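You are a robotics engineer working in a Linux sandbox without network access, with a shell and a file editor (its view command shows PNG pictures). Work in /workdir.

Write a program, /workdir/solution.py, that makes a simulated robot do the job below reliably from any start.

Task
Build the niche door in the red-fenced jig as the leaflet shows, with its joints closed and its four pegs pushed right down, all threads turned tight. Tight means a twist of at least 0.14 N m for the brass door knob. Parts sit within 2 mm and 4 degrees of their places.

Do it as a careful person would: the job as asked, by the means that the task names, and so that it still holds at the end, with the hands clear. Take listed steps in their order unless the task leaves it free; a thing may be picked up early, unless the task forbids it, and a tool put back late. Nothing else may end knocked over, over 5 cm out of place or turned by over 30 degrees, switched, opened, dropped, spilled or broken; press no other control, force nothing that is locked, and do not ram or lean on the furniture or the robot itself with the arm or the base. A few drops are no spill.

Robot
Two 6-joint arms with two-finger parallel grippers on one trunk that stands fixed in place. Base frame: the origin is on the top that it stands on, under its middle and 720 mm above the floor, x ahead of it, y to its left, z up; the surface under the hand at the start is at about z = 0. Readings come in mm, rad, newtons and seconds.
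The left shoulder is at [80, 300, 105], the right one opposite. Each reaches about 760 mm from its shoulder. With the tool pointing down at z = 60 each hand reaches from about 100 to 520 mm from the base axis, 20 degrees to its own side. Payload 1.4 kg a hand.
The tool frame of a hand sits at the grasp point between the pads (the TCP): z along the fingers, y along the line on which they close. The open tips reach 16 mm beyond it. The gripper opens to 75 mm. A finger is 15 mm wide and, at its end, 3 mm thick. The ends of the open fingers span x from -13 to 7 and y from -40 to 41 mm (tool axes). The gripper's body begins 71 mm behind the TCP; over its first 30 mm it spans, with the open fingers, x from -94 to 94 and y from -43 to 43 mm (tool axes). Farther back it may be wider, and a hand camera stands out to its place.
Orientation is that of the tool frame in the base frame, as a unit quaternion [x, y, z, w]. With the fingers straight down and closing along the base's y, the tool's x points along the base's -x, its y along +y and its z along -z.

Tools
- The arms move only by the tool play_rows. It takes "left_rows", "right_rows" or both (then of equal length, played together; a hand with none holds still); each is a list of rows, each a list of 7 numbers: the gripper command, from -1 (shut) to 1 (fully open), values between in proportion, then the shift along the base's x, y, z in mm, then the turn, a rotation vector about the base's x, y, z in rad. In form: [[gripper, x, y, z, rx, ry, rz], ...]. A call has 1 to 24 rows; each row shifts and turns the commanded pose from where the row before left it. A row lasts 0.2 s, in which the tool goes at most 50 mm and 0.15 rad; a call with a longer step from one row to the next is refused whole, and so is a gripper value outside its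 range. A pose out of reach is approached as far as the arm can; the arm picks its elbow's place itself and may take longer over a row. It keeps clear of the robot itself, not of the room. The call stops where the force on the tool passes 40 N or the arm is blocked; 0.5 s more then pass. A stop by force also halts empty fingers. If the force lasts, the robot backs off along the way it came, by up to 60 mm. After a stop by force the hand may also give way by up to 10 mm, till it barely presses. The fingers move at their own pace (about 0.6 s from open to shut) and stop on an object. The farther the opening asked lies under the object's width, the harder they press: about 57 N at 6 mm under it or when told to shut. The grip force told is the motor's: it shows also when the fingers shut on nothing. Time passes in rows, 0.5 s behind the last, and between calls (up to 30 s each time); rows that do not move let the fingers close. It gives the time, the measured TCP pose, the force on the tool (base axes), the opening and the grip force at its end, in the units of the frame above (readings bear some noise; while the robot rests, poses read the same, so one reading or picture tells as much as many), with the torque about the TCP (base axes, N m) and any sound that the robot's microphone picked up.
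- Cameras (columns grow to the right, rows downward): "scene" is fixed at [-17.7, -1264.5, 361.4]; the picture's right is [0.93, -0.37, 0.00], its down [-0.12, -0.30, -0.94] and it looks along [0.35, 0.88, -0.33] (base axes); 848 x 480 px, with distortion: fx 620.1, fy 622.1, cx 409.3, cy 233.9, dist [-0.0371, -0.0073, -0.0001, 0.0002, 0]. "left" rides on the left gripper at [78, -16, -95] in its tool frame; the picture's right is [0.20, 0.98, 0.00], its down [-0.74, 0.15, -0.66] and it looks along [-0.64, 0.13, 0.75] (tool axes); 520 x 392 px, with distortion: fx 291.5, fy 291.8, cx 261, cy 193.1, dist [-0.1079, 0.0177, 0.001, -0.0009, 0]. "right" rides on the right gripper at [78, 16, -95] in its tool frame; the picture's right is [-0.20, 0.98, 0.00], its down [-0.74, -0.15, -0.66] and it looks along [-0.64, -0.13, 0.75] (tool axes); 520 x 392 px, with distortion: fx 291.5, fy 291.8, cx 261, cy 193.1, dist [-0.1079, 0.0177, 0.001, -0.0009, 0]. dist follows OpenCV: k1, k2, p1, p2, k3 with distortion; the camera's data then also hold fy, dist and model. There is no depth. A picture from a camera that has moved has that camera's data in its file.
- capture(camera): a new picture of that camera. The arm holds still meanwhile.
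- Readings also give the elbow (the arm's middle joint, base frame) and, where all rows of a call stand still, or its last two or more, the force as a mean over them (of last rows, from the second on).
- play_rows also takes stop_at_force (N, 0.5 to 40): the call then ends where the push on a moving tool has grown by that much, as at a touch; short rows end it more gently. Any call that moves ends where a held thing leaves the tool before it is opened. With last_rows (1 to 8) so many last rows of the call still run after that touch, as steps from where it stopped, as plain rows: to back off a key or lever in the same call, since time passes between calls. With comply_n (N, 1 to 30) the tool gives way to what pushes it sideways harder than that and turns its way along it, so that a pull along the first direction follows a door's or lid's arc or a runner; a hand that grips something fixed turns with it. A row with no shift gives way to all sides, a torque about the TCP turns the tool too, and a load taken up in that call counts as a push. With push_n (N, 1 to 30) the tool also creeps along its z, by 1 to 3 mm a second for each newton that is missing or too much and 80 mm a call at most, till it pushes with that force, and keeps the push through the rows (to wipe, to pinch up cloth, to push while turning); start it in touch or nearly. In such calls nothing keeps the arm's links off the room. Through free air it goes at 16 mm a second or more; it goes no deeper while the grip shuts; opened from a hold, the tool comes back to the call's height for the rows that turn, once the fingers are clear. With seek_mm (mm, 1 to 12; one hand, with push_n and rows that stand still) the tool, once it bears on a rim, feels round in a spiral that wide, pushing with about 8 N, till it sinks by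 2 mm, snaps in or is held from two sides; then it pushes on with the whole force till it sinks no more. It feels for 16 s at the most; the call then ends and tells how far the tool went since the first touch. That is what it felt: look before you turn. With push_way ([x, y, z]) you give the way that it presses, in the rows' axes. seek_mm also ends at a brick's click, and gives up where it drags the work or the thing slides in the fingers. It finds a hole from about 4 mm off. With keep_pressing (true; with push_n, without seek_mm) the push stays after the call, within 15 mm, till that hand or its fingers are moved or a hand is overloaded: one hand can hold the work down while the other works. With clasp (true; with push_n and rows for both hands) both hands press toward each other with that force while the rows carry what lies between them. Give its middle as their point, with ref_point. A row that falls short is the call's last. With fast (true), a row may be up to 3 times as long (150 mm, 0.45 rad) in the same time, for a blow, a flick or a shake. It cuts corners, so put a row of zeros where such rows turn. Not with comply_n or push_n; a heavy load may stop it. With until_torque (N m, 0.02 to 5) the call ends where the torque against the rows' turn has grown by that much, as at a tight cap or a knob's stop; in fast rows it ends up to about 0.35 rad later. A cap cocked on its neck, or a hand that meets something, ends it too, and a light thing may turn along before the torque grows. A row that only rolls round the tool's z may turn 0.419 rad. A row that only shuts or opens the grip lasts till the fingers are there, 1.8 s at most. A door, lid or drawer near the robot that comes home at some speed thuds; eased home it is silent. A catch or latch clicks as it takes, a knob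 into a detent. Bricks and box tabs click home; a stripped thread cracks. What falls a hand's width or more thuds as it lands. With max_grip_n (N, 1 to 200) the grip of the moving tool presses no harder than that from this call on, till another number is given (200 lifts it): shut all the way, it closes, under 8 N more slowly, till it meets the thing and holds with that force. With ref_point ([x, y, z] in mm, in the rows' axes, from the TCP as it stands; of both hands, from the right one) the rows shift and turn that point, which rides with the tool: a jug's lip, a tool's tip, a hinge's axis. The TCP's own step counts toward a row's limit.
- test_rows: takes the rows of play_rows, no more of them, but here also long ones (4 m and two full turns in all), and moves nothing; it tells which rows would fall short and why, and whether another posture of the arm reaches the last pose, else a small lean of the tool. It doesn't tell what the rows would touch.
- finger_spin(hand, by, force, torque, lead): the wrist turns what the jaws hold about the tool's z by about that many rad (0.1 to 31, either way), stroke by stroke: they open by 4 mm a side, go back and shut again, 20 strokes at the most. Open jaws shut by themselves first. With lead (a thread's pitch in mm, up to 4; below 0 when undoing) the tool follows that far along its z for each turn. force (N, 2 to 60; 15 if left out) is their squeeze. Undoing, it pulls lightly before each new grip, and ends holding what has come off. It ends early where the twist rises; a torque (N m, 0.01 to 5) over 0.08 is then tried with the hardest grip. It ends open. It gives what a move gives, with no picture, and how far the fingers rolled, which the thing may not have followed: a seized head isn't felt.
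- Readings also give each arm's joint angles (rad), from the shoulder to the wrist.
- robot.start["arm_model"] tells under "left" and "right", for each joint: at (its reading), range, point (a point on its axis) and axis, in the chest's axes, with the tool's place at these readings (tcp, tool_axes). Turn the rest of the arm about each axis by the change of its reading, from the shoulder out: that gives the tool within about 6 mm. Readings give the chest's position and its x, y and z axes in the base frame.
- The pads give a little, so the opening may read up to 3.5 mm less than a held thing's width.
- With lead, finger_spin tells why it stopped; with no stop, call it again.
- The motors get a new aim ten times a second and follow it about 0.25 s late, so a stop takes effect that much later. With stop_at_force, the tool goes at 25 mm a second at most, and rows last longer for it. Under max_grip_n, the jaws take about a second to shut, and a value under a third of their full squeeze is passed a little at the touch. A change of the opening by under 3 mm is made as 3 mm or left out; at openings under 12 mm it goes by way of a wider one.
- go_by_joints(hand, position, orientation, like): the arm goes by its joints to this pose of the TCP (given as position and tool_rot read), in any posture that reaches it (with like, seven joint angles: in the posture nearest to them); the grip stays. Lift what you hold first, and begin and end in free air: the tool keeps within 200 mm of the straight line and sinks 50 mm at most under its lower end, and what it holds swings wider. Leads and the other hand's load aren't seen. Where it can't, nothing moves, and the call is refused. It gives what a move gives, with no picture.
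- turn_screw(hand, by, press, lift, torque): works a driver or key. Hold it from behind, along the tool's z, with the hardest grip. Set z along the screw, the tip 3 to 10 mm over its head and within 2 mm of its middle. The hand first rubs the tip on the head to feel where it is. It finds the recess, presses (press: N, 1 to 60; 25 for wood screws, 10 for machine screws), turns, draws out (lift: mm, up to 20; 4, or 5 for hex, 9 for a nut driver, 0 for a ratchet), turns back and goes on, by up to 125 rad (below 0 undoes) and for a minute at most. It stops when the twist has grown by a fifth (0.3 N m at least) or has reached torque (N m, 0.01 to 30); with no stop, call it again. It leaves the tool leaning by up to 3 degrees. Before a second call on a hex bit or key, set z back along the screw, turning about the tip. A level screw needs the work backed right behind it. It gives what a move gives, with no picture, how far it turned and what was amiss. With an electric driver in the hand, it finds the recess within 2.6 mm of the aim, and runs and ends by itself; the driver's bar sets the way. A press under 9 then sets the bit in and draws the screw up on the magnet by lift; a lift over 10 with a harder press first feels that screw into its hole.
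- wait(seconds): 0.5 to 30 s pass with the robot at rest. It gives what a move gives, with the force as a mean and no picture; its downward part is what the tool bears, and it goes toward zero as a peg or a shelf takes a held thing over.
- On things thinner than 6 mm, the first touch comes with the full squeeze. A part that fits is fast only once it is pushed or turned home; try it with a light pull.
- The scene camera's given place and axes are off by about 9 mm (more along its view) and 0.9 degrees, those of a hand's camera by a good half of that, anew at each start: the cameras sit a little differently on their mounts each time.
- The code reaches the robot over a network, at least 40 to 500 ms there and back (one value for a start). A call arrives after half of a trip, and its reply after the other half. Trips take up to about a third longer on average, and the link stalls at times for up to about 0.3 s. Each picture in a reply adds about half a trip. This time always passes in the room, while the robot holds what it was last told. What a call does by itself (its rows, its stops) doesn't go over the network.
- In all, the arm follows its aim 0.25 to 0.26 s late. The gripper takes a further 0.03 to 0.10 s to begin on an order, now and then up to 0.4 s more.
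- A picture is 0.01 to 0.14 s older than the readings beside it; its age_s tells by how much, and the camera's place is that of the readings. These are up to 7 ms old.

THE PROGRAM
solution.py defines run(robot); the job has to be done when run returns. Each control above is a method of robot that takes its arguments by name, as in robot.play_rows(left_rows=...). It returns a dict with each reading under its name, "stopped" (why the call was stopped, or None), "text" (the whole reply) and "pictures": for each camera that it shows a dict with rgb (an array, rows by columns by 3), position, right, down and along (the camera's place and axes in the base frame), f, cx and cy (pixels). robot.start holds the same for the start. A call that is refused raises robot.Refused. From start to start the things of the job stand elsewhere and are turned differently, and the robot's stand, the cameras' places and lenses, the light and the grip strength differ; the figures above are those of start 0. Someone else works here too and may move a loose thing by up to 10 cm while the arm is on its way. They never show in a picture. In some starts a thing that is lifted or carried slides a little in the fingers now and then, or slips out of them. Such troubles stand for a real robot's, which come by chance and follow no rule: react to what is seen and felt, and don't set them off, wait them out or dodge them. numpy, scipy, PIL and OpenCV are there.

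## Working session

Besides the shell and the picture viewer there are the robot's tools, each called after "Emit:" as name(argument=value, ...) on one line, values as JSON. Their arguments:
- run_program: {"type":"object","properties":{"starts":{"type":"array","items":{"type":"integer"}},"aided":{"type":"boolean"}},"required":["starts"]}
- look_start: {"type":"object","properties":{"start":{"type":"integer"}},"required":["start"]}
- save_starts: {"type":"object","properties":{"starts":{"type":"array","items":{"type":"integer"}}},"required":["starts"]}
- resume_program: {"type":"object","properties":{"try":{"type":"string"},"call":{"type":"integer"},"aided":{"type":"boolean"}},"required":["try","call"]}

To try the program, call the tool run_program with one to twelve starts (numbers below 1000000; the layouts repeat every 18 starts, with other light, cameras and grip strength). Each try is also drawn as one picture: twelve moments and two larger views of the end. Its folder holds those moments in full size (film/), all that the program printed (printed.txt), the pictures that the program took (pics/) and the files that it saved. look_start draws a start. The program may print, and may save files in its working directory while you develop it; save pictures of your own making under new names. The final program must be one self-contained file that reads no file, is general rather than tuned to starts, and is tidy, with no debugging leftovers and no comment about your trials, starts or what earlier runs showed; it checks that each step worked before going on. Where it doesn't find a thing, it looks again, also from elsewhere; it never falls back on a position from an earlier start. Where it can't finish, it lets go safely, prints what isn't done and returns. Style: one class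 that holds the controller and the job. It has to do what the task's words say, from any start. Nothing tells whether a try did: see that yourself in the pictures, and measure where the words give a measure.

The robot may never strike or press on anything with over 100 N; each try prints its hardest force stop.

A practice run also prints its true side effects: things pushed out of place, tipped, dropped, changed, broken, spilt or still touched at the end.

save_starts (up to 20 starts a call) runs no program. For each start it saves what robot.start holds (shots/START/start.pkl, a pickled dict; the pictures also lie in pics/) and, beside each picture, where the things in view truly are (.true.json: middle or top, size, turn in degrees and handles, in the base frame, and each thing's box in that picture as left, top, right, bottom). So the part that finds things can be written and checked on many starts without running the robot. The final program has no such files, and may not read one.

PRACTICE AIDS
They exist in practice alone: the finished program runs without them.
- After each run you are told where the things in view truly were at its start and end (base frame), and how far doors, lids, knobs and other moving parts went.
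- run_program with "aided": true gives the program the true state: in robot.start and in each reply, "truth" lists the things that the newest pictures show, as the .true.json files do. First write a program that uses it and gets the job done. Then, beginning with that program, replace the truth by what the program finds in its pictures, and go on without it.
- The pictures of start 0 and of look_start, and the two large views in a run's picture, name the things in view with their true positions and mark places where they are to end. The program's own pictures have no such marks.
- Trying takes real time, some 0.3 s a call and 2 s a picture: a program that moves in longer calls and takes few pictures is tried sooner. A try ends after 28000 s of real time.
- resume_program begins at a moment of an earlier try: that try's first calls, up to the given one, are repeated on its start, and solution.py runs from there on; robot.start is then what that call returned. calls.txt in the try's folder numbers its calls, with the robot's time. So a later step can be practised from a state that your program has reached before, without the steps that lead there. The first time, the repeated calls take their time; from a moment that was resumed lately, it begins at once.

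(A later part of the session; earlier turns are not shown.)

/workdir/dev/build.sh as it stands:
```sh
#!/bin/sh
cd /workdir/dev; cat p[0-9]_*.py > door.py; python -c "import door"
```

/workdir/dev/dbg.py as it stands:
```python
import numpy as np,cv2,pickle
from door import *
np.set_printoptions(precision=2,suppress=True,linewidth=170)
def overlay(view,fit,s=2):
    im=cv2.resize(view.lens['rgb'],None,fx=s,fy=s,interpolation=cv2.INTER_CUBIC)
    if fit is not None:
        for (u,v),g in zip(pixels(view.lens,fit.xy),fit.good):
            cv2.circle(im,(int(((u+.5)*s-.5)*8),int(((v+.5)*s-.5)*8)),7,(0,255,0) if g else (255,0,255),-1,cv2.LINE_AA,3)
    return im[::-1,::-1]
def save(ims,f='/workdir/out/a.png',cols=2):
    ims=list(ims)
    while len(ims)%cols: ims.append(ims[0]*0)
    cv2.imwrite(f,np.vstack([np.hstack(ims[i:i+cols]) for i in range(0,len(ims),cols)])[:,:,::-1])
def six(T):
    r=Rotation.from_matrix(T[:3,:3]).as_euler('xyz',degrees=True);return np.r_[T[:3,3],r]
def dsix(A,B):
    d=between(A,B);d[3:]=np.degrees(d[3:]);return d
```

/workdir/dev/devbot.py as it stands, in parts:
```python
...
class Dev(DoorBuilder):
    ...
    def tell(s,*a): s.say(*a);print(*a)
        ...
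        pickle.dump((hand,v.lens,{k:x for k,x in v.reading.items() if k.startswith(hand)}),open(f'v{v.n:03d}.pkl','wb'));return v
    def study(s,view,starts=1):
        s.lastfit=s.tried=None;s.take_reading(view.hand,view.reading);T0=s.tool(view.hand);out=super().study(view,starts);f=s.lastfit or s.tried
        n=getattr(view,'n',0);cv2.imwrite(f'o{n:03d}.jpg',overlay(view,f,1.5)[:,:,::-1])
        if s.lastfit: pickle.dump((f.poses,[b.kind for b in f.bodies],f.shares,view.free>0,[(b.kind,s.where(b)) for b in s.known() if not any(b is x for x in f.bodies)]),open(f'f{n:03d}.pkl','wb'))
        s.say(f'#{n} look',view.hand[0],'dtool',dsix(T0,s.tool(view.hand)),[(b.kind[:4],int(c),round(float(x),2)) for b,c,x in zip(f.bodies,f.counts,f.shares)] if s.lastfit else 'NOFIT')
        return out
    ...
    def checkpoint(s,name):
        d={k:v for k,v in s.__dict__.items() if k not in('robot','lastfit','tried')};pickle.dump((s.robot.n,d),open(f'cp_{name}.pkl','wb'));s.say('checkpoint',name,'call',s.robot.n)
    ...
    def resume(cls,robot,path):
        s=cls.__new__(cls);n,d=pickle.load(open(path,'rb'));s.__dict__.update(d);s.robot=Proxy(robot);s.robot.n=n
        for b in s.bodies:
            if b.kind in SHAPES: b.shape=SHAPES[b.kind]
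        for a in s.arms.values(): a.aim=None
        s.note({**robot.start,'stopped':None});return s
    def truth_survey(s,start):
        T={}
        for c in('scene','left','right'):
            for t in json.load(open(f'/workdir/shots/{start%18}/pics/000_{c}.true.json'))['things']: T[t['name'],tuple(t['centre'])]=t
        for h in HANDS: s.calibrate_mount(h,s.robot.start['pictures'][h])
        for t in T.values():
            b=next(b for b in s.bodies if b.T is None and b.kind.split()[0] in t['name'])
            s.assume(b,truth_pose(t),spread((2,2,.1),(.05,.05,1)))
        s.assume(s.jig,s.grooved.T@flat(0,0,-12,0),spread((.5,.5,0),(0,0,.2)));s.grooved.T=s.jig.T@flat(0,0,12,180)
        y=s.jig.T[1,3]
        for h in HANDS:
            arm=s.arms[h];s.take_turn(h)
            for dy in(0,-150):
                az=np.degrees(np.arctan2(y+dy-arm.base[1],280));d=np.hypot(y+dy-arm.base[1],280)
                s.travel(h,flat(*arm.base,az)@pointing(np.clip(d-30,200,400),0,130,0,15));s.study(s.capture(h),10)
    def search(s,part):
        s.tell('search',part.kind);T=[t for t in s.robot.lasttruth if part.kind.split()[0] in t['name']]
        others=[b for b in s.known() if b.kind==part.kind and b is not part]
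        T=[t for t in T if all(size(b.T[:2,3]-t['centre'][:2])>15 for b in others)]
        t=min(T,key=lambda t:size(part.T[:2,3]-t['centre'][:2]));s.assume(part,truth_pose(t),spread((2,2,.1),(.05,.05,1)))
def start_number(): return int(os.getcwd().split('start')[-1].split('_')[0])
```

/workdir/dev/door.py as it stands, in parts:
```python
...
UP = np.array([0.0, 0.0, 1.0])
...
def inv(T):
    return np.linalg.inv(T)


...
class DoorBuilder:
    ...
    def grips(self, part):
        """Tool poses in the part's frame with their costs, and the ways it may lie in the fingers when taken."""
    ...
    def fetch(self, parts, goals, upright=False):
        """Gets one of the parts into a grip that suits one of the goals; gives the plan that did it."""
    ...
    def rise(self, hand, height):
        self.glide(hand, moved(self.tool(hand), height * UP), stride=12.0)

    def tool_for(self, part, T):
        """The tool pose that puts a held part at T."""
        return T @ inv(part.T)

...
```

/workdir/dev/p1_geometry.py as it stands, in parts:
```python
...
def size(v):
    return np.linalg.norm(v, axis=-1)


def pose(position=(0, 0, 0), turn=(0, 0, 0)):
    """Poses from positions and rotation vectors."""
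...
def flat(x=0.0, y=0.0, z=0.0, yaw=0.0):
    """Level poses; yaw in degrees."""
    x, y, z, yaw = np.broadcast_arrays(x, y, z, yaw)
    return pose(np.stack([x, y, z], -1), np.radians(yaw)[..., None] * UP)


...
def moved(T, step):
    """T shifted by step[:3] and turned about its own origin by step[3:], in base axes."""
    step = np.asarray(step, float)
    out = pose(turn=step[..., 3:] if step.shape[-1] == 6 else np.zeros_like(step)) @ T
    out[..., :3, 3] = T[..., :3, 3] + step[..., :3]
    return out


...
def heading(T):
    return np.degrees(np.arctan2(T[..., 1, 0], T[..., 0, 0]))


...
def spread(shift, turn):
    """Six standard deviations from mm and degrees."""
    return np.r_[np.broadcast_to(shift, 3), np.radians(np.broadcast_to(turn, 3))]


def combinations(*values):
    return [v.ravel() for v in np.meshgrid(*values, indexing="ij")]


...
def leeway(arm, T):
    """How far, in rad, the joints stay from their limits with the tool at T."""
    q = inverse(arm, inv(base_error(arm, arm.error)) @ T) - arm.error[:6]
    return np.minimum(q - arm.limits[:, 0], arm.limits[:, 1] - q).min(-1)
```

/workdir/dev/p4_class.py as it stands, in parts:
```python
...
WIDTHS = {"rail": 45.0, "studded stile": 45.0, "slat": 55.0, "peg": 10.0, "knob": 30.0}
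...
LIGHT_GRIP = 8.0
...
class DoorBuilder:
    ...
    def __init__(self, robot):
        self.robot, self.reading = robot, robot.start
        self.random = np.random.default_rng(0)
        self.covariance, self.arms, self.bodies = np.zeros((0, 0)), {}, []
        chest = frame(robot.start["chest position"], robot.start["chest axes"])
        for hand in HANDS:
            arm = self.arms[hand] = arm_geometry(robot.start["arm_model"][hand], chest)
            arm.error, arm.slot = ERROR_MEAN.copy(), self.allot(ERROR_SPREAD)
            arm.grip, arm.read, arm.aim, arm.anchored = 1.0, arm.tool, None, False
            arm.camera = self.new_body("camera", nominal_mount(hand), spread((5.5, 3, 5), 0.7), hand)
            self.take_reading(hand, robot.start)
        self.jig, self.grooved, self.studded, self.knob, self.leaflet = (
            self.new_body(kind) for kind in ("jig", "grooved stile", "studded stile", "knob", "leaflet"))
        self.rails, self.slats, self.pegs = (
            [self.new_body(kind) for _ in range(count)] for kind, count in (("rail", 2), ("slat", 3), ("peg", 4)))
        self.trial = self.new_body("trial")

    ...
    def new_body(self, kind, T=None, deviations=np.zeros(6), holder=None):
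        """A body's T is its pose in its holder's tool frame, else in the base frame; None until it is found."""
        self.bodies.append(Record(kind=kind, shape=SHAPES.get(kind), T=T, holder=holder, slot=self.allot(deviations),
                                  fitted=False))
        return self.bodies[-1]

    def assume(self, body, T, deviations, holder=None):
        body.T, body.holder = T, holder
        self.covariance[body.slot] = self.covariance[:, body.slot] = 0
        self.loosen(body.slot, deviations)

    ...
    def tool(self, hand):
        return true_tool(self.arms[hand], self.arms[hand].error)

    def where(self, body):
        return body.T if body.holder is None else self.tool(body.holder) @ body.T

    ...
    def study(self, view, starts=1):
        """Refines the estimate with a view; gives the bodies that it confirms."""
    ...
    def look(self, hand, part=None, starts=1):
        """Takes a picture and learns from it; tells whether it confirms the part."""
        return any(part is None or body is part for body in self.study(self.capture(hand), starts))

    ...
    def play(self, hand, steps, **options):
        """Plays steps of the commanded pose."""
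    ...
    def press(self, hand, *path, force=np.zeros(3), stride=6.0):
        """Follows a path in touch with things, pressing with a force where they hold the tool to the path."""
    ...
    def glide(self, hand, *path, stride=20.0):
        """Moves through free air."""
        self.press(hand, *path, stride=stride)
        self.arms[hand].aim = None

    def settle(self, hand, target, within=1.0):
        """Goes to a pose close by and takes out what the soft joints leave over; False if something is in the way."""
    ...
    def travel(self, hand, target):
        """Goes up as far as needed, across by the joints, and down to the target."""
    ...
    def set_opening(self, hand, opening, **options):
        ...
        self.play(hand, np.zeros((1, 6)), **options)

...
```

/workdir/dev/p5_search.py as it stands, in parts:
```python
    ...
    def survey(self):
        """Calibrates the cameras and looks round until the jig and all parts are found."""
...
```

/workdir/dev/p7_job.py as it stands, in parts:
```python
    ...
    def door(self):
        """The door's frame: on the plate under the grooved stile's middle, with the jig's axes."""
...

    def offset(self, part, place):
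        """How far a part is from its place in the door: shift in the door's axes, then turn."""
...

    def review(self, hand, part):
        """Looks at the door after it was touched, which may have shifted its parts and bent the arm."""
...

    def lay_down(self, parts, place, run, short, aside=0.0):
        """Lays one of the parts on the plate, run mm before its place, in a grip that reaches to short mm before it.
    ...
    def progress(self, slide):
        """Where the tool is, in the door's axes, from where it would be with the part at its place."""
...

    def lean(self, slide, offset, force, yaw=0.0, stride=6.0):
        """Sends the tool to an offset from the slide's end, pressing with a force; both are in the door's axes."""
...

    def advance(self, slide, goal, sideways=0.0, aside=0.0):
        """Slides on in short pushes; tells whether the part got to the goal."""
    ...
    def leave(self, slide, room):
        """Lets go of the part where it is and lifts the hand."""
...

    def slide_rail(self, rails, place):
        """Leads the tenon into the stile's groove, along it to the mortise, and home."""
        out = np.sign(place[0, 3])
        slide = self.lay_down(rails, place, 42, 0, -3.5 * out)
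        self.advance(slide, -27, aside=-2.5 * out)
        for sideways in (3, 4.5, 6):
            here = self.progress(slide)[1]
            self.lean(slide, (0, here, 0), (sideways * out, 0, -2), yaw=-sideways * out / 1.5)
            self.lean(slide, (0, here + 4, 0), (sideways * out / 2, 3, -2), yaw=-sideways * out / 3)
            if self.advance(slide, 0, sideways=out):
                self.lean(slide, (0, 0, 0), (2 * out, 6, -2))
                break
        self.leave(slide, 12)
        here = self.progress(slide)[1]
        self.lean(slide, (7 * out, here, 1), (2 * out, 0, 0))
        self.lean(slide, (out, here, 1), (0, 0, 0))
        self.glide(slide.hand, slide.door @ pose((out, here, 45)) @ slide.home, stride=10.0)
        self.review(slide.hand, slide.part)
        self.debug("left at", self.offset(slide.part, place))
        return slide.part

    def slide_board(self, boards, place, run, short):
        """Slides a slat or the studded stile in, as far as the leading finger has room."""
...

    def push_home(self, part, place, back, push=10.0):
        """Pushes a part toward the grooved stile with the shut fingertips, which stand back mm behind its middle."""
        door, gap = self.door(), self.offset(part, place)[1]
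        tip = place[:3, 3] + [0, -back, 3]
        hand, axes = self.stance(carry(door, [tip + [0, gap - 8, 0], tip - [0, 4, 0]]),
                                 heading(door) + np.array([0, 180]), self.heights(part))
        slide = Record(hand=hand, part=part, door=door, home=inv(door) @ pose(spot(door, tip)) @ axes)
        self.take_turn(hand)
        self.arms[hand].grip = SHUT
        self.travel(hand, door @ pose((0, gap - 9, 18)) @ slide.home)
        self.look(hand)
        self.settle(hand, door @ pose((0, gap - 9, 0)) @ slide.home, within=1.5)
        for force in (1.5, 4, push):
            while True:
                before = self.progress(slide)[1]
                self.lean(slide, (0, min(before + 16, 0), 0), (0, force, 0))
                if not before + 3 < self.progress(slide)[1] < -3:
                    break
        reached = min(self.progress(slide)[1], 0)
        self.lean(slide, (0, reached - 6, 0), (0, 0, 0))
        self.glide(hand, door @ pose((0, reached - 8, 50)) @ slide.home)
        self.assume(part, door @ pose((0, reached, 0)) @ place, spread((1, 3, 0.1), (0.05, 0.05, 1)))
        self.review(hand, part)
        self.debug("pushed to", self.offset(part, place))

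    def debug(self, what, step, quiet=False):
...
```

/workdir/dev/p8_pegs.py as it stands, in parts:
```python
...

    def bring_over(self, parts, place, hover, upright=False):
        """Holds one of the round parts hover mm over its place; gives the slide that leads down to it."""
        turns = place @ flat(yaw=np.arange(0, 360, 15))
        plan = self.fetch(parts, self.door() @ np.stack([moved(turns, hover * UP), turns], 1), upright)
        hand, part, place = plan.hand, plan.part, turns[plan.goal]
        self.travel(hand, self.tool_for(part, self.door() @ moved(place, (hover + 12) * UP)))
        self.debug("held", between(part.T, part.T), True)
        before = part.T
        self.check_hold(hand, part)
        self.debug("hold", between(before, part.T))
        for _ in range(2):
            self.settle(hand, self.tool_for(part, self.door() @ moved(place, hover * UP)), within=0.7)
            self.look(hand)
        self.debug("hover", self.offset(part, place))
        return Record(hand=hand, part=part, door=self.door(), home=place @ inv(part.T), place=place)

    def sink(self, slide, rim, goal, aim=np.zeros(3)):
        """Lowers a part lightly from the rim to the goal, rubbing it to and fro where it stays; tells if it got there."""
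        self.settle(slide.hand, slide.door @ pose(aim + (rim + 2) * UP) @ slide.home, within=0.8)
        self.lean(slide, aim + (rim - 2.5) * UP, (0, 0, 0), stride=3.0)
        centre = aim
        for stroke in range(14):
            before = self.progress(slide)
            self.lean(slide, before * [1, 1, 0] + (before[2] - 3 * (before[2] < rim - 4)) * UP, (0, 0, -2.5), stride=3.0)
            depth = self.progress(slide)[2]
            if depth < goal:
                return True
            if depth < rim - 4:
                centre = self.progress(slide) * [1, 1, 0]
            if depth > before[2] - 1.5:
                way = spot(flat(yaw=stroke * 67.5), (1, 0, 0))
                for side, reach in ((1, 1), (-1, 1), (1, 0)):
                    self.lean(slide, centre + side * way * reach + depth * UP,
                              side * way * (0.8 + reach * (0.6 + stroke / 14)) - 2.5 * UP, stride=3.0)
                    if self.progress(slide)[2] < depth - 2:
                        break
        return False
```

```bash
cd /workdir/dev; python - <<'E'
def sub(f,a,b,n=1):
    s=open(f).read();assert s.count(a)>=1,(f,a);open(f,'w').write(s.replace(a,b) if n==0 else s.replace(a,b,n))
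s=open('p8_pegs.py').read()
a=s.index('    def bring_over');b=s.index('    def sink')
s=s[:a]+'''    def bring_over(self, parts, place, hover, swing=0):
        """Holds one of the round parts hover mm over its place, in a grip that can then swing so many degrees.

        Gives the slide that leads down to the place.
        """
        turns = place @ flat(yaw=np.arange(0, 360, 15))
        stations = [moved(turns, hover * UP), turns @ flat(yaw=swing / 2), turns @ flat(yaw=swing)]
        plan = self.fetch(parts, self.door() @ np.stack(stations, 1), upright=swing != 0)
        hand, part, place = plan.hand, plan.part, turns[plan.goal]
        self.travel(hand, self.tool_for(part, self.door() @ moved(place, (hover + 12) * UP)))
        self.check_hold(hand, part)
        for _ in range(2):
            self.settle(hand, self.tool_for(part, self.door() @ moved(place, hover * UP)), within=0.7)
            self.look(hand)
        self.debug("hover", self.offset(part, place), True)
        return Record(hand=hand, part=part, door=self.door(), home=place @ inv(part.T), place=place)

'''+s[b:]+'''
    def release(self, slide, room):
        """Lets go of a round part that sits in its hole or on its stud."""
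        here = self.progress(slide)
        self.lean(slide, here, (0, 0, 0))
        self.assume(slide.part, slide.door @ moved(slide.place, here[2] * UP), spread((1, 1, 1.5), 0.05))
        self.set_opening(slide.hand, WIDTHS[slide.part.kind] + room)

    def drive_peg(self, pegs, place):
        slide = self.bring_over(pegs, place, 24)
        if not self.sink(slide, 17, 9):
            raise RuntimeError("a peg does not enter its hole")
        for push in (5, 10, 16):
            self.lean(slide, self.progress(slide) * [1, 1, 0], (0, 0, -push), stride=3.0)
            if push > 5 and self.progress(slide)[2] < 0.5:
                break
        self.debug("depth", np.r_[self.progress(slide), 0, 0, 0])
        self.release(slide, 14)
        self.rise(slide.hand, 25)
        self.review(slide.hand, slide.part)
        return slide.part

    def twist(self, hand):
        """The torque against a clockwise turn, seen from above."""
        return self.arms[hand].torque[2]

    def screw_knob(self, knobs, place):
        slide = self.bring_over(knobs, place, 18, swing=-120)
        if not self.sink(slide, 11, 7):
            raise RuntimeError("the knob does not go onto its stud")
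        hand, knob, hold = slide.hand, slide.part, self.grips(slide.part).poses[0]
        self.debug("depth", np.r_[self.progress(slide), 0, 0, 0])
        self.checkpoint("stud")
        self.play(hand, np.zeros((1, 6)), max_grip_n=LIGHT_GRIP)
        for _ in range(16):
            T = self.where(knob)
            axis = flat(*T[:3, 3], heading(T))
            yaws = np.arange(0, -241, -10)
            free = leeway(self.arms[hand], axis @ flat(yaw=yaws) @ inv(knob.T)) > 0.1
            path = axis @ flat(yaw=yaws[:max(np.argmin(free), 2)]) @ inv(knob.T)
            for piece in np.array_split(path[1:], 3):
                self.press(hand, *piece, force=-1.5 * UP)
                self.debug("   twist %.2f" % self.twist(hand), self.offset(knob, place), True)
            tight = abs(self.twist(hand)) > 0.1
            self.debug("stroke %d %.2f" % (len(path), self.twist(hand)), self.offset(knob, place))
            if tight:
                break
            T = self.where(knob)
            self.press(hand, self.tool(hand))
            self.assume(knob, flat(*T[:3, 3], heading(T)), spread((1, 1, 0.7), 0.05))
            self.set_opening(hand, WIDTHS["knob"] + 14)
            yaws = np.arange(0, 241, 10)
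            free = leeway(self.arms[hand], knob.T @ flat(yaw=yaws) @ hold) > 0.1
            yaws = yaws[:max(np.argmin(free), 2)]
            self.glide(hand, *(knob.T @ flat(yaw=yaws[1:]) @ hold))
            knob.T = knob.T @ flat(yaw=yaws[-1])
            self.review(hand, knob)
            self.settle(hand, knob.T @ hold)
            lying = inv(self.tool(hand)) @ knob.T
            self.set_opening(hand, 0)
            lying[1, 3] = 0
            self.assume(knob, lying, spread(0.5, 0.3), hand)
        self.checkpoint("seated")
        return knob
'''
open('p8_pegs.py','w').write(s)
open('p9_run.py','w').write('''
    # ---- the job as a whole

    def fit_rail(self, rails, place):
        return self.slide_rail(rails, place)

    def fit_slat(self, slats, place):
        slat = self.slide_board(slats, place, place[1, 3] + 210.4, 20)
        self.push_home(slat, place)
        return slat

    def fit_stile(self, stiles, place):
        stile = self.slide_board(stiles, place, 42, 15)
        self.push_home(stile, place)
        return stile

    def steps(self):
        """The leaflet's steps in their order: a name, the parts to choose from, the place in the door, the work."""
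        return ([(f"rail {k + 1}", self.rails, flat(102.5 * side, -97.5, 0, 90 * side), self.fit_rail)
                 for k, side in enumerate((1, -1))]
                + [(f"slat {k + 1}", self.slats, flat(0, -45 - 50 * k, 0), self.fit_slat) for k in range(3)]
                + [("studded stile", [self.studded], flat(0, -195, 0), self.fit_stile)]
                + [(f"peg {k + 1}", self.pegs, flat(x, y, 2), self.drive_peg)
                   for k, (y, x) in enumerate(zip(*combinations([-6.5, -188.5], [103, -103])))]
                + [("knob", [self.knob], flat(0, -195, 19), self.screw_knob)])

    def build(self):
        self.grooved.fitted = True
        for name, parts, place, work in self.steps():
            if name in self.done:
                continue
            self.checkpoint(name.replace(" ", ""))
            part = work([part for part in parts if not part.fitted], place)
            part.fitted = True
            self.done.append(name)
            self.debug(name, self.offset(part, place))
''')
sub('p7_job.py','def push_home(self, part, place, back, push=10.0):','def push_home(self, part, place, push=10.0):')
sub('p7_job.py','with the shut fingertips, which stand back mm behind its middle.','with the shut fingertips.')
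sub('p7_job.py','tip = place[:3, 3] + [0, -back, 3]','tip = place[:3, 3] + [0, -WIDTHS[part.kind] / 2 - 3.5, 3]')
sub('p4_class.py','''        self.trial = self.new_body("trial")''','''        self.trial, self.done = self.new_body("trial"), []''')
sub('p7_job.py','''        self.debug("left at", self.offset(slide.part, place))''','''        self.debug("left at", self.offset(slide.part, place), True)''',0)
sub('p7_job.py','''self.debug("pushed to", self.offset(part, place))''','''self.debug("pushed to", self.offset(part, place), True)''',0)
s=open('devbot.py').read()
a=s.index('    def truth_survey');b=s.index('def start_number')
s=s[:a]+'''    def search(s,part):
        s.tell('search',part.kind,six(s.where(part))[:3].round());super().search(part);s.tell('found',six(part.T).round())
    def check_hold(s,hand,part):
        T=part.T;r=super().check_hold(hand,part);d=dsix(T,part.T)
        (s.tell if not r or size(d[:3])>3 or size(d[3:])>3 else s.say)('hold',part.kind,r,d.round(1));return r
'''+s[b:]
s=s.replace("def study(s,view,starts=1):\n","def study(s,view,starts=1):\n        if not hasattr(view,'n'): view.n=0\n")
open('devbot.py','w').write(s)
E
cat > ../solution.py <<'E'
import sys
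sys.path.insert(0,'/workdir/dev')
from devbot import *
def run(robot):
    b=Dev(robot)
    try:
        b.survey();b.build()
    except Exception: b.tell(traceback.format_exc()[-600:])
E
./build.sh; sleep 200; cat ../out/t3.txt
```

```text
19 1.5 [True, True] [] 36s
18 2.9 [True, True] [] 36s
20 2.0 [True, True] [] 35s
21 1.5 [True, True] [] 39s
22 2.0 [True, True] [] 31s
23 2.7 [True, True] [] 36s
24 1.7 [True, True] [] 34s
25 1.7 [True, True] [] 33s
26 2.2 [True, True] [] 37s
27 1.5 [True, True] ['rail 0 180'] 36s
28 4.9 [True, True] [] 36s
29 1.7 [True, True] [] 35s
30 3.0 [True, True] [] 37s
31 1.6 [True, True] [] 35s
32 1.4 [True, True] [] 35s
33 1.9 [True, True] [] 37s
34 1.7 [True, True] [] 41s
35 1.8 [True, True] [] 45s
```

Emit:
run_program(starts=[0], aided=true)

```text
start 0: the program ran to its end; ended at 595 s after 390 calls; force stops 0; side effects: none; picture: runs/022_start0/film.png
truly, at the start (base frame, mm): studded door stile middle [337.0, -512.0, 15.0], turned -79.0 degrees; door rail middle [310.0, -600.0, 10.0], turned -2.0 degrees; door rail middle [280.0, -754.0, 10.0], turned -103.0 degrees; beadboard slat middle [243.0, -61.0, 8.0], turned -82.0 degrees; beadboard slat middle [284.0, 61.0, 8.0], turned -94.0 degrees; beadboard slat middle [192.0, 174.0, 8.0], turned 88.0 degrees; walnut peg middle [522.0, 174.0, 18.0], turned -54.0 degrees; walnut peg middle [383.0, -108.0, 18.0], turned -110.0 degrees; walnut peg middle [508.0, 61.0, 18.0], turned -119.0 degrees; walnut peg middle [516.0, -39.0, 18.0], turned 147.0 degrees; brass door knob middle [555.0, -568.0, 14.0], turned -93.0 degrees; grooved door stile middle [340.0, -167.0, 22.0], turned -90.0 degrees; leaflet middle [630.0, -311.0, 133.0], turned -94.0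 degrees
truly, at the end (base frame, mm): studded door stile middle [337.0, -512.0, 15.0], turned -79.0 degrees; door rail middle [443.0, -265.0, 22.0], turned 91.0 degrees; door rail middle [237.0, -265.0, 22.0], turned -90.0 degrees; beadboard slat middle [340.0, -344.0, 20.0], turned -105.0 degrees; beadboard slat middle [301.0, -427.0, 20.0], turned -90.0 degrees; beadboard slat middle [192.0, 174.0, 8.0], turned 88.0 degrees; walnut peg middle [522.0, 174.0, 18.0], turned -54.0 degrees; walnut peg middle [383.0, -108.0, 18.0], turned -110.0 degrees; brass door knob middle [555.0, -568.0, 14.0], turned -93.0 degrees; grooved door stile middle [339.0, -167.0, 22.0], turned -90.0 degrees; leaflet middle [630.0, -311.0, 133.0], turned -94.0 degrees
rail 1 [-1.   0.3 -0.2  0.1 -0.  -0.4]
hold rail True [ 2.3 -0.1  2.3  0.1 -0.1 -0.1]
rail 2 [ 0.   0.6 -0.3  0.1 -0.   0.1]
slat 1 [   0.  -133.8   -0.    -0.     0.     0. ]
 for part in parts if not part.fitted], place)
  File "/workdir/dev/door.py", line 1441, in fit_slat
    slat = self.slide_board(slats, place, place[1, 3] + 210.4, 20)
  File "/workdir/dev/door.py", line 1282, in slide_board
    slide = self.lay_down(boards, place, run, short)
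  File "/workdir/dev/door.py", line 1210, in lay_down
    plan = self.fetch(parts, np.array([[self.door() @ pose((0, -gap, 0)) @ place for gap in (run, short)]]))
  File "/workdir/dev/door.py", line 1121, in fetch
    raise RuntimeError(f"the {parts[0].kind} could not be taken")
RuntimeError: the slat could not be taken
```

```bash
cd /workdir; grep -n "checkpoint\|plan" runs/022_start0/log.txt | cut -c1-200; awk '/checkpoint slat1/,/checkpoint slat2/' runs/022_start0/log.txt | cut -c1-190 | head -70
```

```text
134:checkpoint rail1 call 48
135:plan rail [ 313.93 -598.32   -2.24] right cost 1.0 goal 0 rest None take [-0.   0.  24.5  0.  -0.   0. ] 0.0 s
182:checkpoint rail2 call 80
183:plan rail [ 284.09 -752.02 -103.48] right cost 3.9 goal 0 rest None take [ -3.08   0.    25.74   0.   -20.     0.  ] 0.0 s
235:checkpoint slat1 call 116
236:plan slat [247.28 -59.57   8.32] right cost 0.6 goal 0 rest None take [-0.   0.  18.8  0.  -0.   0. ] 0.0 s
381:checkpoint slat2 call 200
382:plan slat [288.48  63.18  -3.92] right cost 35.8 goal None rest [ 305. -425.   12.    0.] take [ -1.56   0.    19.67   0.   -10.     0.  ] 0.4 s
405:plan slat [ 304.51 -425.87   -0.15] right cost 35.5 goal None rest [ 305. -425.   12.    0.] take [-0.   0.  18.8  0.  -0.   0. ] 0.5 s
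429:plan slat [ 306.54 -426.37   -0.04] right cost 35.5 goal None rest [ 305. -425.   12.    0.] take [-0.   0.  18.8  0.  -0.   0. ] 0.4 s
452:plan slat [ 304.66 -426.23    0.06] right cost 35.5 goal None rest [ 305. -425.   12.    0.] take [-0.   0.  18.8  0.  -0.   0. ] 0.4 s
478:plan slat [ 306.06 -426.23   -0.28] right cost 35.5 goal None rest [ 305. -425.   12.    0.] take [-0.   0.  18.8  0.  -0.   0. ] 0.4 s
501:plan slat [ 305.13 -424.83   -0.06] right cost 35.5 goal None rest [ 305. -425.   12.    0.] take [-0.   0.  18.8  0.  -0.   0. ] 0.5 s
525:plan slat [ 306.18 -425.87   -0.01] right cost 35.5 goal None rest [ 305. -425.   12.    0.] take [-0.   0.  18.8  0.  -0.   0. ] 0.5 s
551:plan slat [ 304.45 -423.66   -0.01] right cost 35.5 goal None rest [ 305. -425.   12.    0.] take [-0.   0.  18.8  0.  -0.   0. ] 0.4 s
578:plan slat [ 304.86 -426.23   -0.26] right cost 35.5 goal None rest [ 305. -425.   12.    0.] take [-0.   0.  18.8  0.  -0.   0. ] 0.4 s
604:plan slat [ 304.16 -425.48    0.22] right cost 35.5 goal None rest [ 305. -425.   12.    0.] take [-0.   0.  18.8  0.  -0.   0. ] 0.4 s
636:    plan = self.fetch(parts, np.array([[self.door() @ pose((0, -gap, 0)) @ place for gap in (run, short)]]))
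checkpoint slat1 call 116
plan slat [247.28 -59.57   8.32] right cost 0.6 goal 0 rest None take [-0.   0.  18.8  0.  -0.   0. ] 0.0 s
#117 t227.3 r n24 g1.00 d[ 13.99 175.81 -24.08  17.9   17.85  84.37]  -> [251.8 -92.5  61.2] F[-0.5  0.3  0.1] w74.7 
#118 t228.9 r n4 g1.00 d[-4.31 22.77 -2.92  2.26  1.55 11.36]  -> [246.9 -70.   58.4] F[ 0.2 -0.3  0. ] w74.7 
#119 look r dtool [ 0.88 -0.68  0.05 -0.12 -0.07 -0.1 ] [('jig', 343, 0.95), ('groo', 82, 0.87), ('rail', 19, 1.0), ('rail', 178, 0.9), ('slat', 205, 0.82), ('slat', 312, 0.96), ('peg', 34, 
#120 t230.7 r n2 g1.00 d[ 0.19  3.4  -7.42  0.21  0.3   0.46]  -> [247.7 -64.9  52.6] F[-0.3 -1.   0.4] w74.7 
#121 t231.7 r n1 g1.00 d[-0.36 -1.35 -1.2   0.07  0.03 -0.  ]  -> [248.7 -65.1  51.2] F[ 0.1  0.  -0.3] w74.7 
#122 t232.6 r n1 g1.00 d[-1.09 -1.21 -0.17 -0.02  0.02 -0.  ]  -> [247.1 -67.6  48.3] F[0.7 0.  0.3] w74.7 
#123 t233.6 r n1 g1.00 d[ 0.14  0.63  2.02  0.24 -0.14 -0.01]  -> [247.  -67.   49.3] F[0.6 0.5 0.9] w74.7 
#124 t234.9 r n3 g1.00 d[  0.2    0.55 -24.38  -0.26   0.01   0.1 ]  -> [247.6 -64.5  28.8] F[0.6 0.3 0.2] w74.7 
#125 look r dtool [ 0.38  0.07 -0.06  0.01 -0.01  0.  ] [('jig', 163, 0.86), ('groo', 74, 0.79), ('rail', 129, 0.67), ('slat', 139, 0.69), ('slat', 336, 0.92), ('peg', 18, 1.0)]
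#126 t236.7 r n2 g1.00 d[-0.63 -2.09 -7.79 -0.44  0.1  -0.36]  -> [246.3 -66.5  21.4] F[-0.7 -0.2  0.1] w74.7 
#127 t238.3 r n1 g-1.00 d[0. 0. 0. 0. 0. 0.] {'max_grip_n': 200} -> [246.4 -66.8  20.7] F[1.1 0.2 0.4] w54.2 
#128 t239.5 r n2 g-1.00 d[ 0.11 -0.25 20.05  0.    0.   -0.  ]  -> [245.4 -68.4  35.1] F[-0.1  0.7 -1.8] w54.2 
#129 t244.5 r n21 g-1.00 d[  91.98 -306.69   11.75    1.75    0.99   -8.58]  -> [ 338.4 -373.6   48.3] F[ 2.  -0.6 -0.4] w54.2 
#130 look r dtool [0.32 0.53 0.16 0.04 0.02 0.13] [('jig', 60, 1.0), ('stud', 152, 0.59), ('leaf', 23, 1.0), ('rail', 140, 0.74), ('slat', 297, 0.63)]
hold slat True [-0.7 -0.1 -0.1  1.9 -0.3  0.1]
#131 t246.6 r n1 g-1.00 d[-1.59 -2.39 -5.59  1.73  0.76 -0.2 ]  -> [ 336.8 -376.3   41.6] F[ 2.7 -0.4 -0.3] w54.2 
#132 t247.6 r n1 g-1.00 d[ 0.05  0.31  0.88  0.19 -0.1   0.24]  -> [ 336.1 -374.8   41.8] F[-1.4  0.1 -2.2] w54.2 
#133 t248.5 r n1 g-1.00 d[ 0.58 -0.8   0.74 -0.09 -0.26 -0.18]  -> [ 337.5 -376.9   43.7] F[-0.5 -0.4 -0.4] w54.2 
#134 t249.4 r n1 g-1.00 d[-0.46  0.8  -0.69 -0.08 -0.09 -0.08]  -> [ 338.2 -375.6   42.4] F[ 1.  -1.3 -1. ] w54.2 
#135 look r dtool [-0.48 -0.57  0.3   0.01 -0.03 -0.12] [('jig', 58, 1.0), ('stud', 141, 0.71), ('leaf', 22, 1.0), ('rail', 144, 0.81), ('slat', 303, 0.58)]
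#136 t251.0 r n1 g-1.00 d[-0.8   0.36 -6.86  0.4   0.17  0.13]  -> [ 337.  -376.7   37.9] F[0.7 0.1 0.1] w54.2 
#137 t251.9 r n1 g-1.00 d[ 0.28  1.08 -1.73  0.05  0.3   0.19]  -> [ 336.2 -375.6   36.4] F[ 0.4  0.2 -1.8] w54.2 
#138 t252.9 r n1 g-1.00 d[ 0.87  0.25 -0.56 -0.04  0.04  0.19]  -> [ 336.6 -375.6   35.9] F[-0.5  0.3 -0.9] w54.2 
#139 t254.0 r n2 g-1.00 d[ 1.39  0.34 -6.49  0.   -0.16 -0.09]  -> [ 339.  -375.7   32.8] F[-0.5 -1.4  1.7] w54.2 
  lean [   0.  -165.4    0. ] [ 0  0 -2] 0.0 [   1.7 -165.8    0.2   -0.1   -0.1    0.2]
#140 t255.5 r n1 g-1.00 d[0. 0. 0. 0. 0. 0.] {'max_grip_n': 8.0} -> [ 339.2 -375.8   32.6] F[-0.7 -0.2  1.1] w54.9 
#141 t257.0 r n4 g-1.00 d[-0.86 20.97  0.03  1.27  0.18 -0.17]  -> [ 339.7 -362.4   31.9] F[ 0.1 -3.1  0.4] w54.9 
  lean [   0.  -149.9    0. ] [ 0.   1.5 -2. ] 0.0 [   2.4 -152.1   -0.8   -0.2   -0.    -0. ]
#142 t258.4 r n3 g-1.00 d[ 0.15 13.3   0.05 -0.11 -0.06 -0.  ]  -> [ 338.7 -357.6   31.2] F[ 1.4 -6.6  1.3] w54.9 
  lean [   0.  -136.1    0. ] [ 0.   1.5 -2. ] 0.0 [   1.3 -146.9   -1.5   -2.6    0.2   -1.9]
#143 t259.4 r n1 g-1.00 d[ 0.05  4.96  0.05 -0.04 -0.03 -0.  ]  -> [ 338.1 -355.4   31.4] F[ 0.1 -6.   1.5] w55.2 
  lean [   0.  -130.9    0. ] [ 0.   1.5 -2. ] 0.0 [   0.7 -144.6   -1.4   -2.9    0.6   -2.5]
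#144 t260.5 r n2 g-1.00 d[-0.85  9.94  0.29  1.8   0.21 -0.23]  -> [ 336.7 -352.3   31.5] F[ 0.3 -7.1  1.8] w55.5 
  lean [   0.  -128.6    0. ] [ 0.   3.5 -2. ] 0.0 [  -0.7 -141.5   -1.2   -2.8    0.4   -3.3]
#145 t262.0 r n1 g-1.00 d[ 0.09  3.02  0.02 -0.03 -0.03  0.  ]  -> [ 335.9 -350.    31.4] F[-0.9 -7.   0.6] w56.4 
  lean [   0.  -125.5    0. ] [ 0.   3.5 -2. ] 0.0 [  -1.5 -139.1   -1.4   -2.9    0.6   -3.2]
#146 t263.6 r n2 g-1.00 d[-0.78  9.98  0.5   1.78  0.21 -0.24]  -> [ 334.7 -344.4   31.3] F[-0.9 -7.1  2. ] w57.7 
  lean [   0.  -123.1    0. ] [ 0.   5.5 -2. ] 0.0 [  -2.7 -133.4   -1.5   -2.     1.    -3.4]
#147 t265.1 r n1 g-1.00 d[ 0.27  5.42  0.03 -0.05 -0.07  0.  ]  -> [ 334.4 -339.9   31.2] F[-0.9 -9.2  0.9] w59.2 
  lean [   0.  -117.4    0. ] [ 0.   5.5 -2. ] 0.0 [  -3.  -128.7   -1.7   -2.6    1.3   -3.6]
#148 t266.6 r n1 g-1.00 d[ 0.23  4.46  0.03 -0.04 -0.06  0.  ]  -> [ 334.2 -339.1   31.1] F[-2.4 -9.6  0.9] w59.8 
  lean [   0.  -112.7    0. ] [ 0.   5.5 -2. ] 0.0 [  -3.2 -127.8   -1.8   -3.     1.2   -3.2]
#149 t268.5 r n6 g-1.00 d[  1.24 -31.83  -0.84  -3.93  -0.32   0.51]  -> [ 334.  -344.1   31. ] F[ 0.  -1.8  0.8] w59.8 
  lean [   0.  -127.8    0. ] [ 0  1 -2] 0.0 [  -3.3 -133.    -2.    -2.2    1.4   -1.1]
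#150 t269.9 r n3 g-1.00 d[14.    3.17 -0.23  0.76 -3.03 -0.06]  -> [ 335.1 -343.8   31.2] F[-3.2 -3.1 -1. ] w59.8 
  lean [   1.  -127.8    0. ] [ 2  2 -2] 0.0 [  -2.2 -132.8   -1.7   -1.5    1.1   -1.4]
#151 t271.3 r n3 g-1.00 d[-14.04   9.45   0.28  -0.39   3.03   0.01]  -> [ 334.1 -342.1   31.3] F[-1.2 -5.4 -0.3] w59.8 
  lean [   0.  -116.8    0. ] [ 0.   1.5 -2. ] 0.0 [  -3.2 -130.9   -1.7   -2.7    1.4   -1.9]
#152 t272.4 r n2 g-1.00 d[-0.62  9.48  0.31  1.79  0.16 -0.23]  -> [ 333.9 -339.1   31.5] F[ 1.7 -7.6  0.9] w60.1 
  lean [   0.  -114.9    0. ] [ 0.   3.5 -2. ] 0.0 [  -3.5 -127.9   -1.4   -2.6    1.2   -2.9]
#153 t273.4 r n1 g-1.00 d[ 0.1   2.92  0.01 -0.03 -0.03  0.  ]  -> [ 333.9 -339.    31.4] F[-1.4 -7.9  1. ] w60.1 
  lean [   0.  -111.9    0. ] [ 0.   3.5 -2. ] 0.0 [  -3.5 -127.7   -1.5   -2.8    1.3   -2.9]
#154 t274.6 r n2 g-1.00 d[-0.66  7.77  0.51  1.8   0.18 -0.23]  -> [ 333.9 -338.4   31.3] F[-1.  -9.6  1.1] w60.5 
  lean [   0.  -111.7    0. ] [ 0.   5.5 -2. ] 0.0 [  -3.5 -127.1   -1.6   -3.     1.2   -2.8]
#155 t276.6 r n6 g-1.00 d[  1.2  -32.08  -0.85  -3.92  -0.31   0.51]  -> [ 334.2 -344.4   31.2] F[-1.1 -2.6 -2. ] w60.1 
  lean [   0.  -127.1    0. ] [ 0  1 -2] 0.0 [  -3.1 -133.3   -1.8   -2.     1.4   -1.1]
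#156 t277.9 r n3 g-1.00 d[-14.7    4.57   1.16   1.06   3.24  -0.16]  -> [ 331.4 -343.4   31.4] F[-0.2 -2.4 -0.8] w59.8 
  lean [  -1.  -127.1    0. ] [-2  2 -2] 0.0 [  -5.9 -132.3   -1.8   -1.9    2.    -1.2]
#157 t279.3 r n3 g-1.00 d[14.66  7.79 -1.12 -0.7  -3.24  0.09]  -> [ 333.3 -341.6   31.4] F[-2.3 -5.2 -0.8] w59.8 
  lean [   0.  -116.3    0. ] [ 0.   1.5 -2. ] 0.0 [  -4.  -130.3   -1.7   -3.2    1.6   -2. ]
#158 t280.5 r n2 g-1.00 d[-0.61  9.57  0.31  1.79  0.16 -0.23]  -> [ 333.8 -339.7   31.4] F[-1.3 -7.5  0.8] w60.1 
  lean [   0.  -114.3    0. ] [ 0.   3.5 -2. ] 0.0 [  -3.5 -128.4   -1.6   -3.     1.5   -2.6]
#159 t281.6 r n2 g-1.00 d[-0.61  9.48  0.51  1.78  0.17 -0.23]  -> [ 333.8 -338.7   31.5] F[ -1.9 -10.1  -0.6] w60.1 
  lean [   0.  -112.4    0. ] [ 0.   5.5 -2. ] 0.0 [  -3.6 -127.4   -1.5   -3.     1.6   -2.7]
#160 t283.6 r n6 g-1.00 d[  1.24 -31.69  -0.85  -3.93  -0.32   0.51]  -> [ 333.7 -344.1   31.1] F[-0.3 -0.9 -0.9] w60.1 
  lean [   0.  -127.4    0. ] [ 0  1 -2] 0.0 [  -3.6 -133.    -2.    -2.     1.4   -0.6]
#161 t285.1 r n4 g-1.00 d[21.27  2.84 -0.14  0.68 -4.6  -0.02]  -> [ 335.  -343.3   31. ] F[-4.8 -2.5 -0.2] w60.1 
  lean [   1.5 -127.4    0. ] [ 3  2 -2] 0.0 [  -2.3 -132.2   -2.1   -1.6    1.4   -1.4]
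```

```bash
cd /workdir/dev
grep -n "lean" ../runs/015_start0/log.txt | sed -n '22,110p' | cut -c1-120 | awk 'NR%1==0' | tail -62
```

```text
133:  lean [   0.  -131.6    0. ] (0.0, np.float64(1.5), -2) 0.0 [   1.7 -128.7   -1.2    0.3   -0.3   -0. ]
135:  lean [   0.  -112.7    0. ] (0.0, np.float64(1.5), -2) 0.0 [   1.7 -108.8   -1.4    0.5   -0.1    0.1]
137:  lean [  0.  -92.8   0. ] (0.0, np.float64(1.5), -2) 0.0 [  2.2 -87.8  -1.6   0.5  -0.2   0.1]
139:  lean [  0.  -71.8   0. ] (0.0, np.float64(1.5), -2) 0.0 [  1.5 -68.2  -1.8   0.5  -0.2   0.2]
141:  lean [  0.  -52.2   0. ] (0.0, np.float64(1.5), -2) 0.0 [ -0.1 -47.5  -1.8   0.5  -0.1   0.2]
143:  lean [  0.  -31.5   0. ] (0.0, np.float64(1.5), -2) 0.0 [  0.4 -27.6  -1.6   0.7  -0.    0.2]
145:  lean [  0. -20.   0.] (0.0, np.float64(1.5), -2) 0.0 [  0.7 -16.3  -1.5   0.6  -0.2   0.1]
147:  lean [  0.7 -16.3  -0. ] (0, 0, 0) 0.0 [  1.1 -16.7  -1.2  -0.4  -0.    0.4]
156:  lean [  0. -11.   0.] (0, 1.5, 0) 0.0 [ -0.4 -10.3  -0.    0.9   0.1   0.2]
158:  lean [0 0 0] (0, 1.5, 0) 0.0 [-1.3  0.2 -0.3  0.6  0.1  0.2]
160:  lean [0 0 0] (0, 4, 0) 0.0 [-1.1  0.6 -0.5  0.6  0.4  0.2]
162:  lean [0 0 0] (0, 10.0, 0) 0.0 [-1.2  1.9 -0.3  0.9  0.8  0.2]
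164:  lean [ 0 -6  0] (0, 0, 0) 0.0 [ 0.4 -6.8 -1.1  0.2  0.3  0.1]
192:  lean [   0.  -116.8    0. ] (0, 0, -2) 0.0 [   2.6 -116.7   -1.5    0.1   -0.4    0.1]
195:  lean [   0.  -100.9    0. ] (0.0, 1.5, -2) 0.0 [   1.8 -100.8   -1.3    0.6   -0.3   -0.1]
197:  lean [  0.  -84.8   0. ] (0.0, np.float64(1.5), -2) 0.0 [  2.3 -83.5  -1.3   0.6  -0.3  -0.1]
199:  lean [  0.  -67.5   0. ] (0.0, np.float64(1.5), -2) 0.0 [  2.1 -65.4  -1.3   0.8  -0.1  -0.1]
201:  lean [  0.  -49.4   0. ] (0.0, np.float64(1.5), -2) 0.0 [  3.2 -48.3  -1.4   0.8  -0.2  -0.2]
203:  lean [  0.  -32.3   0. ] (0.0, np.float64(1.5), -2) 0.0 [  1.8 -31.1  -1.7   0.7  -0.1  -0.1]
205:  lean [  0. -20.   0.] (0.0, np.float64(1.5), -2) 0.0 [  1.7 -19.9  -1.5   0.7  -0.1  -0.2]
207:  lean [  1.7 -19.9  -0. ] (0, 0, 0) 0.0 [  1.5 -20.8  -1.    0.4  -0.1  -0.1]
217:  lean [  0.  -13.5   0. ] (0, 1.5, 0) 0.0 [ -0.2 -13.4  -1.4   0.5  -0.    0.1]
219:  lean [0 0 0] (0, 1.5, 0) 0.0 [-0.5 -1.  -1.   0.4  0.1  0.1]
221:  lean [0 0 0] (0, 4, 0) 0.0 [-0.6 -0.1 -1.3  0.4  0.   0.1]
223:  lean [0 0 0] (0, 10.0, 0) 0.0 [-0.5  0.8 -1.   0.7 -0.2  0.1]
225:  lean [ 0 -6  0] (0, 0, 0) 0.0 [-0.6 -5.9 -2.1 -0.1  0.   0.1]
256:  lean [  0.  -67.5   0. ] (0, 0, -2) 0.0 [  0.5 -68.2  -0.1   0.1  -0.1  -0.2]
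259:  lean [  0.  -51.7   0. ] (0.0, 1.5, -2) 0.0 [  0.1 -51.6  -2.6  -0.   -0.    0.4]
261:  lean [  0.  -35.6   0. ] (0.0, np.float64(1.5), -2) 0.0 [  0.2 -33.8  -2.9   0.3   0.2   0.1]
263:  lean [  0. -20.   0.] (0.0, np.float64(1.5), -2) 0.0 [  0.8 -17.8  -2.9   0.7   0.3   0.2]
265:  lean [  0.8 -17.8  -0. ] (0, 0, 0) 0.0 [ -0.1 -16.9  -2.    0.3   0.6  -0.1]
277:  lean [  0.  -11.1   0. ] (0, 1.5, 0) 0.0 [ 0.8 -7.6 -0.1  0.7 -0.   0. ]
279:  lean [0 0 0] (0, 1.5, 0) 0.0 [ 1.1 -1.4 -0.2 -0.1 -0.   0. ]
281:  lean [0 0 0] (0, 4, 0) 0.0 [ 0.5 -0.7 -0.3 -0.2 -0.2  0.1]
283:  lean [0 0 0] (0, 10.0, 0) 0.0 [ 0.4  0.4 -0.3 -0.  -0.   0.4]
285:  lean [ 0 -6  0] (0, 0, 0) 0.0 [ 0.4 -4.8 -1.1 -0.5 -0.   0.2]
312:  lean [  0. -42.   0.] (0, 0, -2) 0.0 [  0.9 -42.2   0.4  -0.1  -0.1   0. ]
315:  lean [  0.  -26.2   0. ] (0.0, 1.5, -2) 0.0 [  0.9 -30.1   0.3  -0.6  -0.1   0.3]
317:  lean [  0. -15.   0.] (0.0, np.float64(1.5), -2) 0.0 [  0.6 -29.4   1.   -2.7   0.    0.2]
319:  lean [  0. -15.   0.] (0.0, np.float64(3.5), -2) 0.0 [  0.3 -28.9   1.1  -2.7  -0.1   0.2]
321:  lean [  0. -15.   0.] (0.0, np.float64(5.5), -2) 0.0 [  0.6 -28.6   1.2  -2.9  -0.1   0.2]
323:  lean [  0.  -28.6   0. ] (0, 1, -2) 0.0 [  0.3 -31.    0.6  -1.3  -0.1   0.2]
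325:  lean [  1.  -28.6   0. ] (2, 2, -2) 0.0 [  3.1 -30.8  -0.1  -0.5  -0.6   0.3]
327:  lean [  0. -15.   0.] (0.0, 1.5, -2) 0.0 [  1.7 -29.4   1.1  -2.8  -0.4   0.3]
329:  lean [  0. -15.   0.] (0.0, np.float64(3.5), -2) 0.0 [  1.7 -28.9   1.1  -2.8  -0.4   0.3]
331:  lean [  0. -15.   0.] (0.0, np.float64(5.5), -2) 0.0 [  1.7 -28.5   1.1  -2.9  -0.5   0.1]
333:  lean [  0.  -28.5   0. ] (0, 1, -2) 0.0 [  1.2 -31.1   0.4  -1.2  -0.2   0.2]
335:  lean [ -1.  -28.5   0. ] (-2, 2, -2) 0.0 [ -4.5 -27.8   0.3   0.2   1.1   0.3]
337:  lean [  0. -15.   0.] (0.0, 1.5, -2) 0.0 [ -1.4 -13.6   0.1   0.3   0.6   0.3]
339:  lean [ -1.4 -13.6   0. ] (0, 0, 0) 0.0 [ -2.2 -13.5   0.4  -0.    0.7   0.3]
352:  lean [ 0.  -5.9  0. ] (0, 1.5, 0) 0.0 [ 0.2 -4.6  2.2  0.8  0.   0.2]
354:  lean [0 0 0] (0, 1.5, 0) 0.0 [ 0.2 -0.1  2.1  0.5  0.   0.2]
356:  lean [0 0 0] (0, 4, 0) 0.0 [-0.2  0.7  2.1  0.5 -0.2  0.2]
358:  lean [0 0 0] (0, 10.0, 0) 0.0 [-0.5  2.4  2.3  0.8 -0.1  0.2]
360:  lean [ 0 -6  0] (0, 0, 0) 0.0 [ 0.6 -5.   1.6  0.1  0.   0.3]
```

```bash
cd /workdir/dev; cat > ed.py <<'E'
def sub(f,a,b,n=1):
    s=open('/workdir/dev/'+f).read();assert s.count(a)>=1,(f,a);open('/workdir/dev/'+f,'w').write(s.replace(a,b) if n==0 else s.replace(a,b,n))
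def redef(f,name,text):
    """replace a method or function by name"""
    import re
    s=open('/workdir/dev/'+f).read();m=re.search(r'^( *)def '+name+r'\(',s,re.M);assert m,(f,name)
    e=re.search(r'\n\n+(?='+m.group(1)+r'\S)' if m.group(1) else r'\n\n\n',s[m.end():]);end=m.end()+e.start() if e else len(s.rstrip('\n'))
    open('/workdir/dev/'+f,'w').write(s[:m.start()]+text.strip('\n')+s[end:])
E
python - <<'E'
from ed import *
redef('p7_job.py','feel_in','''
    def creep(self, slide, goal, sideways, yaw):
        """Slides on in steps too light to twist a part that catches; tells whether it got to the goal."""
        stalls = 0
        while stalls < 2:
            before = self.progress(slide)[1]
            self.lean(slide, (0, min(before + 4, goal), 0), (sideways, 1.5 + stalls, -2), yaw, stride=2.0)
            if self.progress(slide)[1] > goal - 1.5:
                return True
            stalls = stalls + 1 if self.progress(slide)[1] < before + 1.5 else 0
        return False

    def feel_in(self, slide, mouth, skew):
        """Works a board past the rails' ends, which it meets at the mouth: one corner first, then a sweep sideways."""
        for sweep in (2.0, -2.0, 2.5, -2.5, 3.0, -3.0, 4.0, -4.0):
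            side = np.sign(sweep)
            self.lean(slide, (0, mouth - 8, 0), (-side, 0, -2), skew * side)
            if (self.creep(slide, mouth + 14, -0.7 * sweep, skew * side)
                    or self.creep(slide, mouth + 14, sweep, skew * side / 3)):
                return True
        return False
''')
redef('p7_job.py','slide_board','''
    def slide_board(self, boards, place, mouth, short, skew):
        """Slides a slat or the studded stile in, as far as the leading finger has room."""
        slide = self.lay_down(boards, place, 11 - mouth, short)
        if self.feel_in(slide, mouth, skew):
            self.advance(slide, -short)
        self.leave(slide, 7)
        self.glide(slide.hand, slide.door @ pose(self.progress(slide) * [1, 1, 0] + 35 * UP) @ slide.home, stride=10.0)
        self.review(slide.hand, slide.part)
        self.debug("left at", self.offset(slide.part, place), True)
        return slide.part
''')
sub('p9_run.py','place[1, 3] + 210.4, 20)','-200.2 - place[1, 3], 20, 3)')
sub('p9_run.py','place, 42, 15)','place, -32, 15, -1)')
E
./build.sh; cat > ../solution.py <<'E'
import sys
sys.path.insert(0,'/workdir/dev')
from devbot import *
def run(robot):
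    b=Dev.resume(robot,'/workdir/runs/022_start0/cp_slat1.pkl')
    try:
        b.build()
    except Exception: b.tell(traceback.format_exc()[-600:])
E
```

```text
(no output)
```

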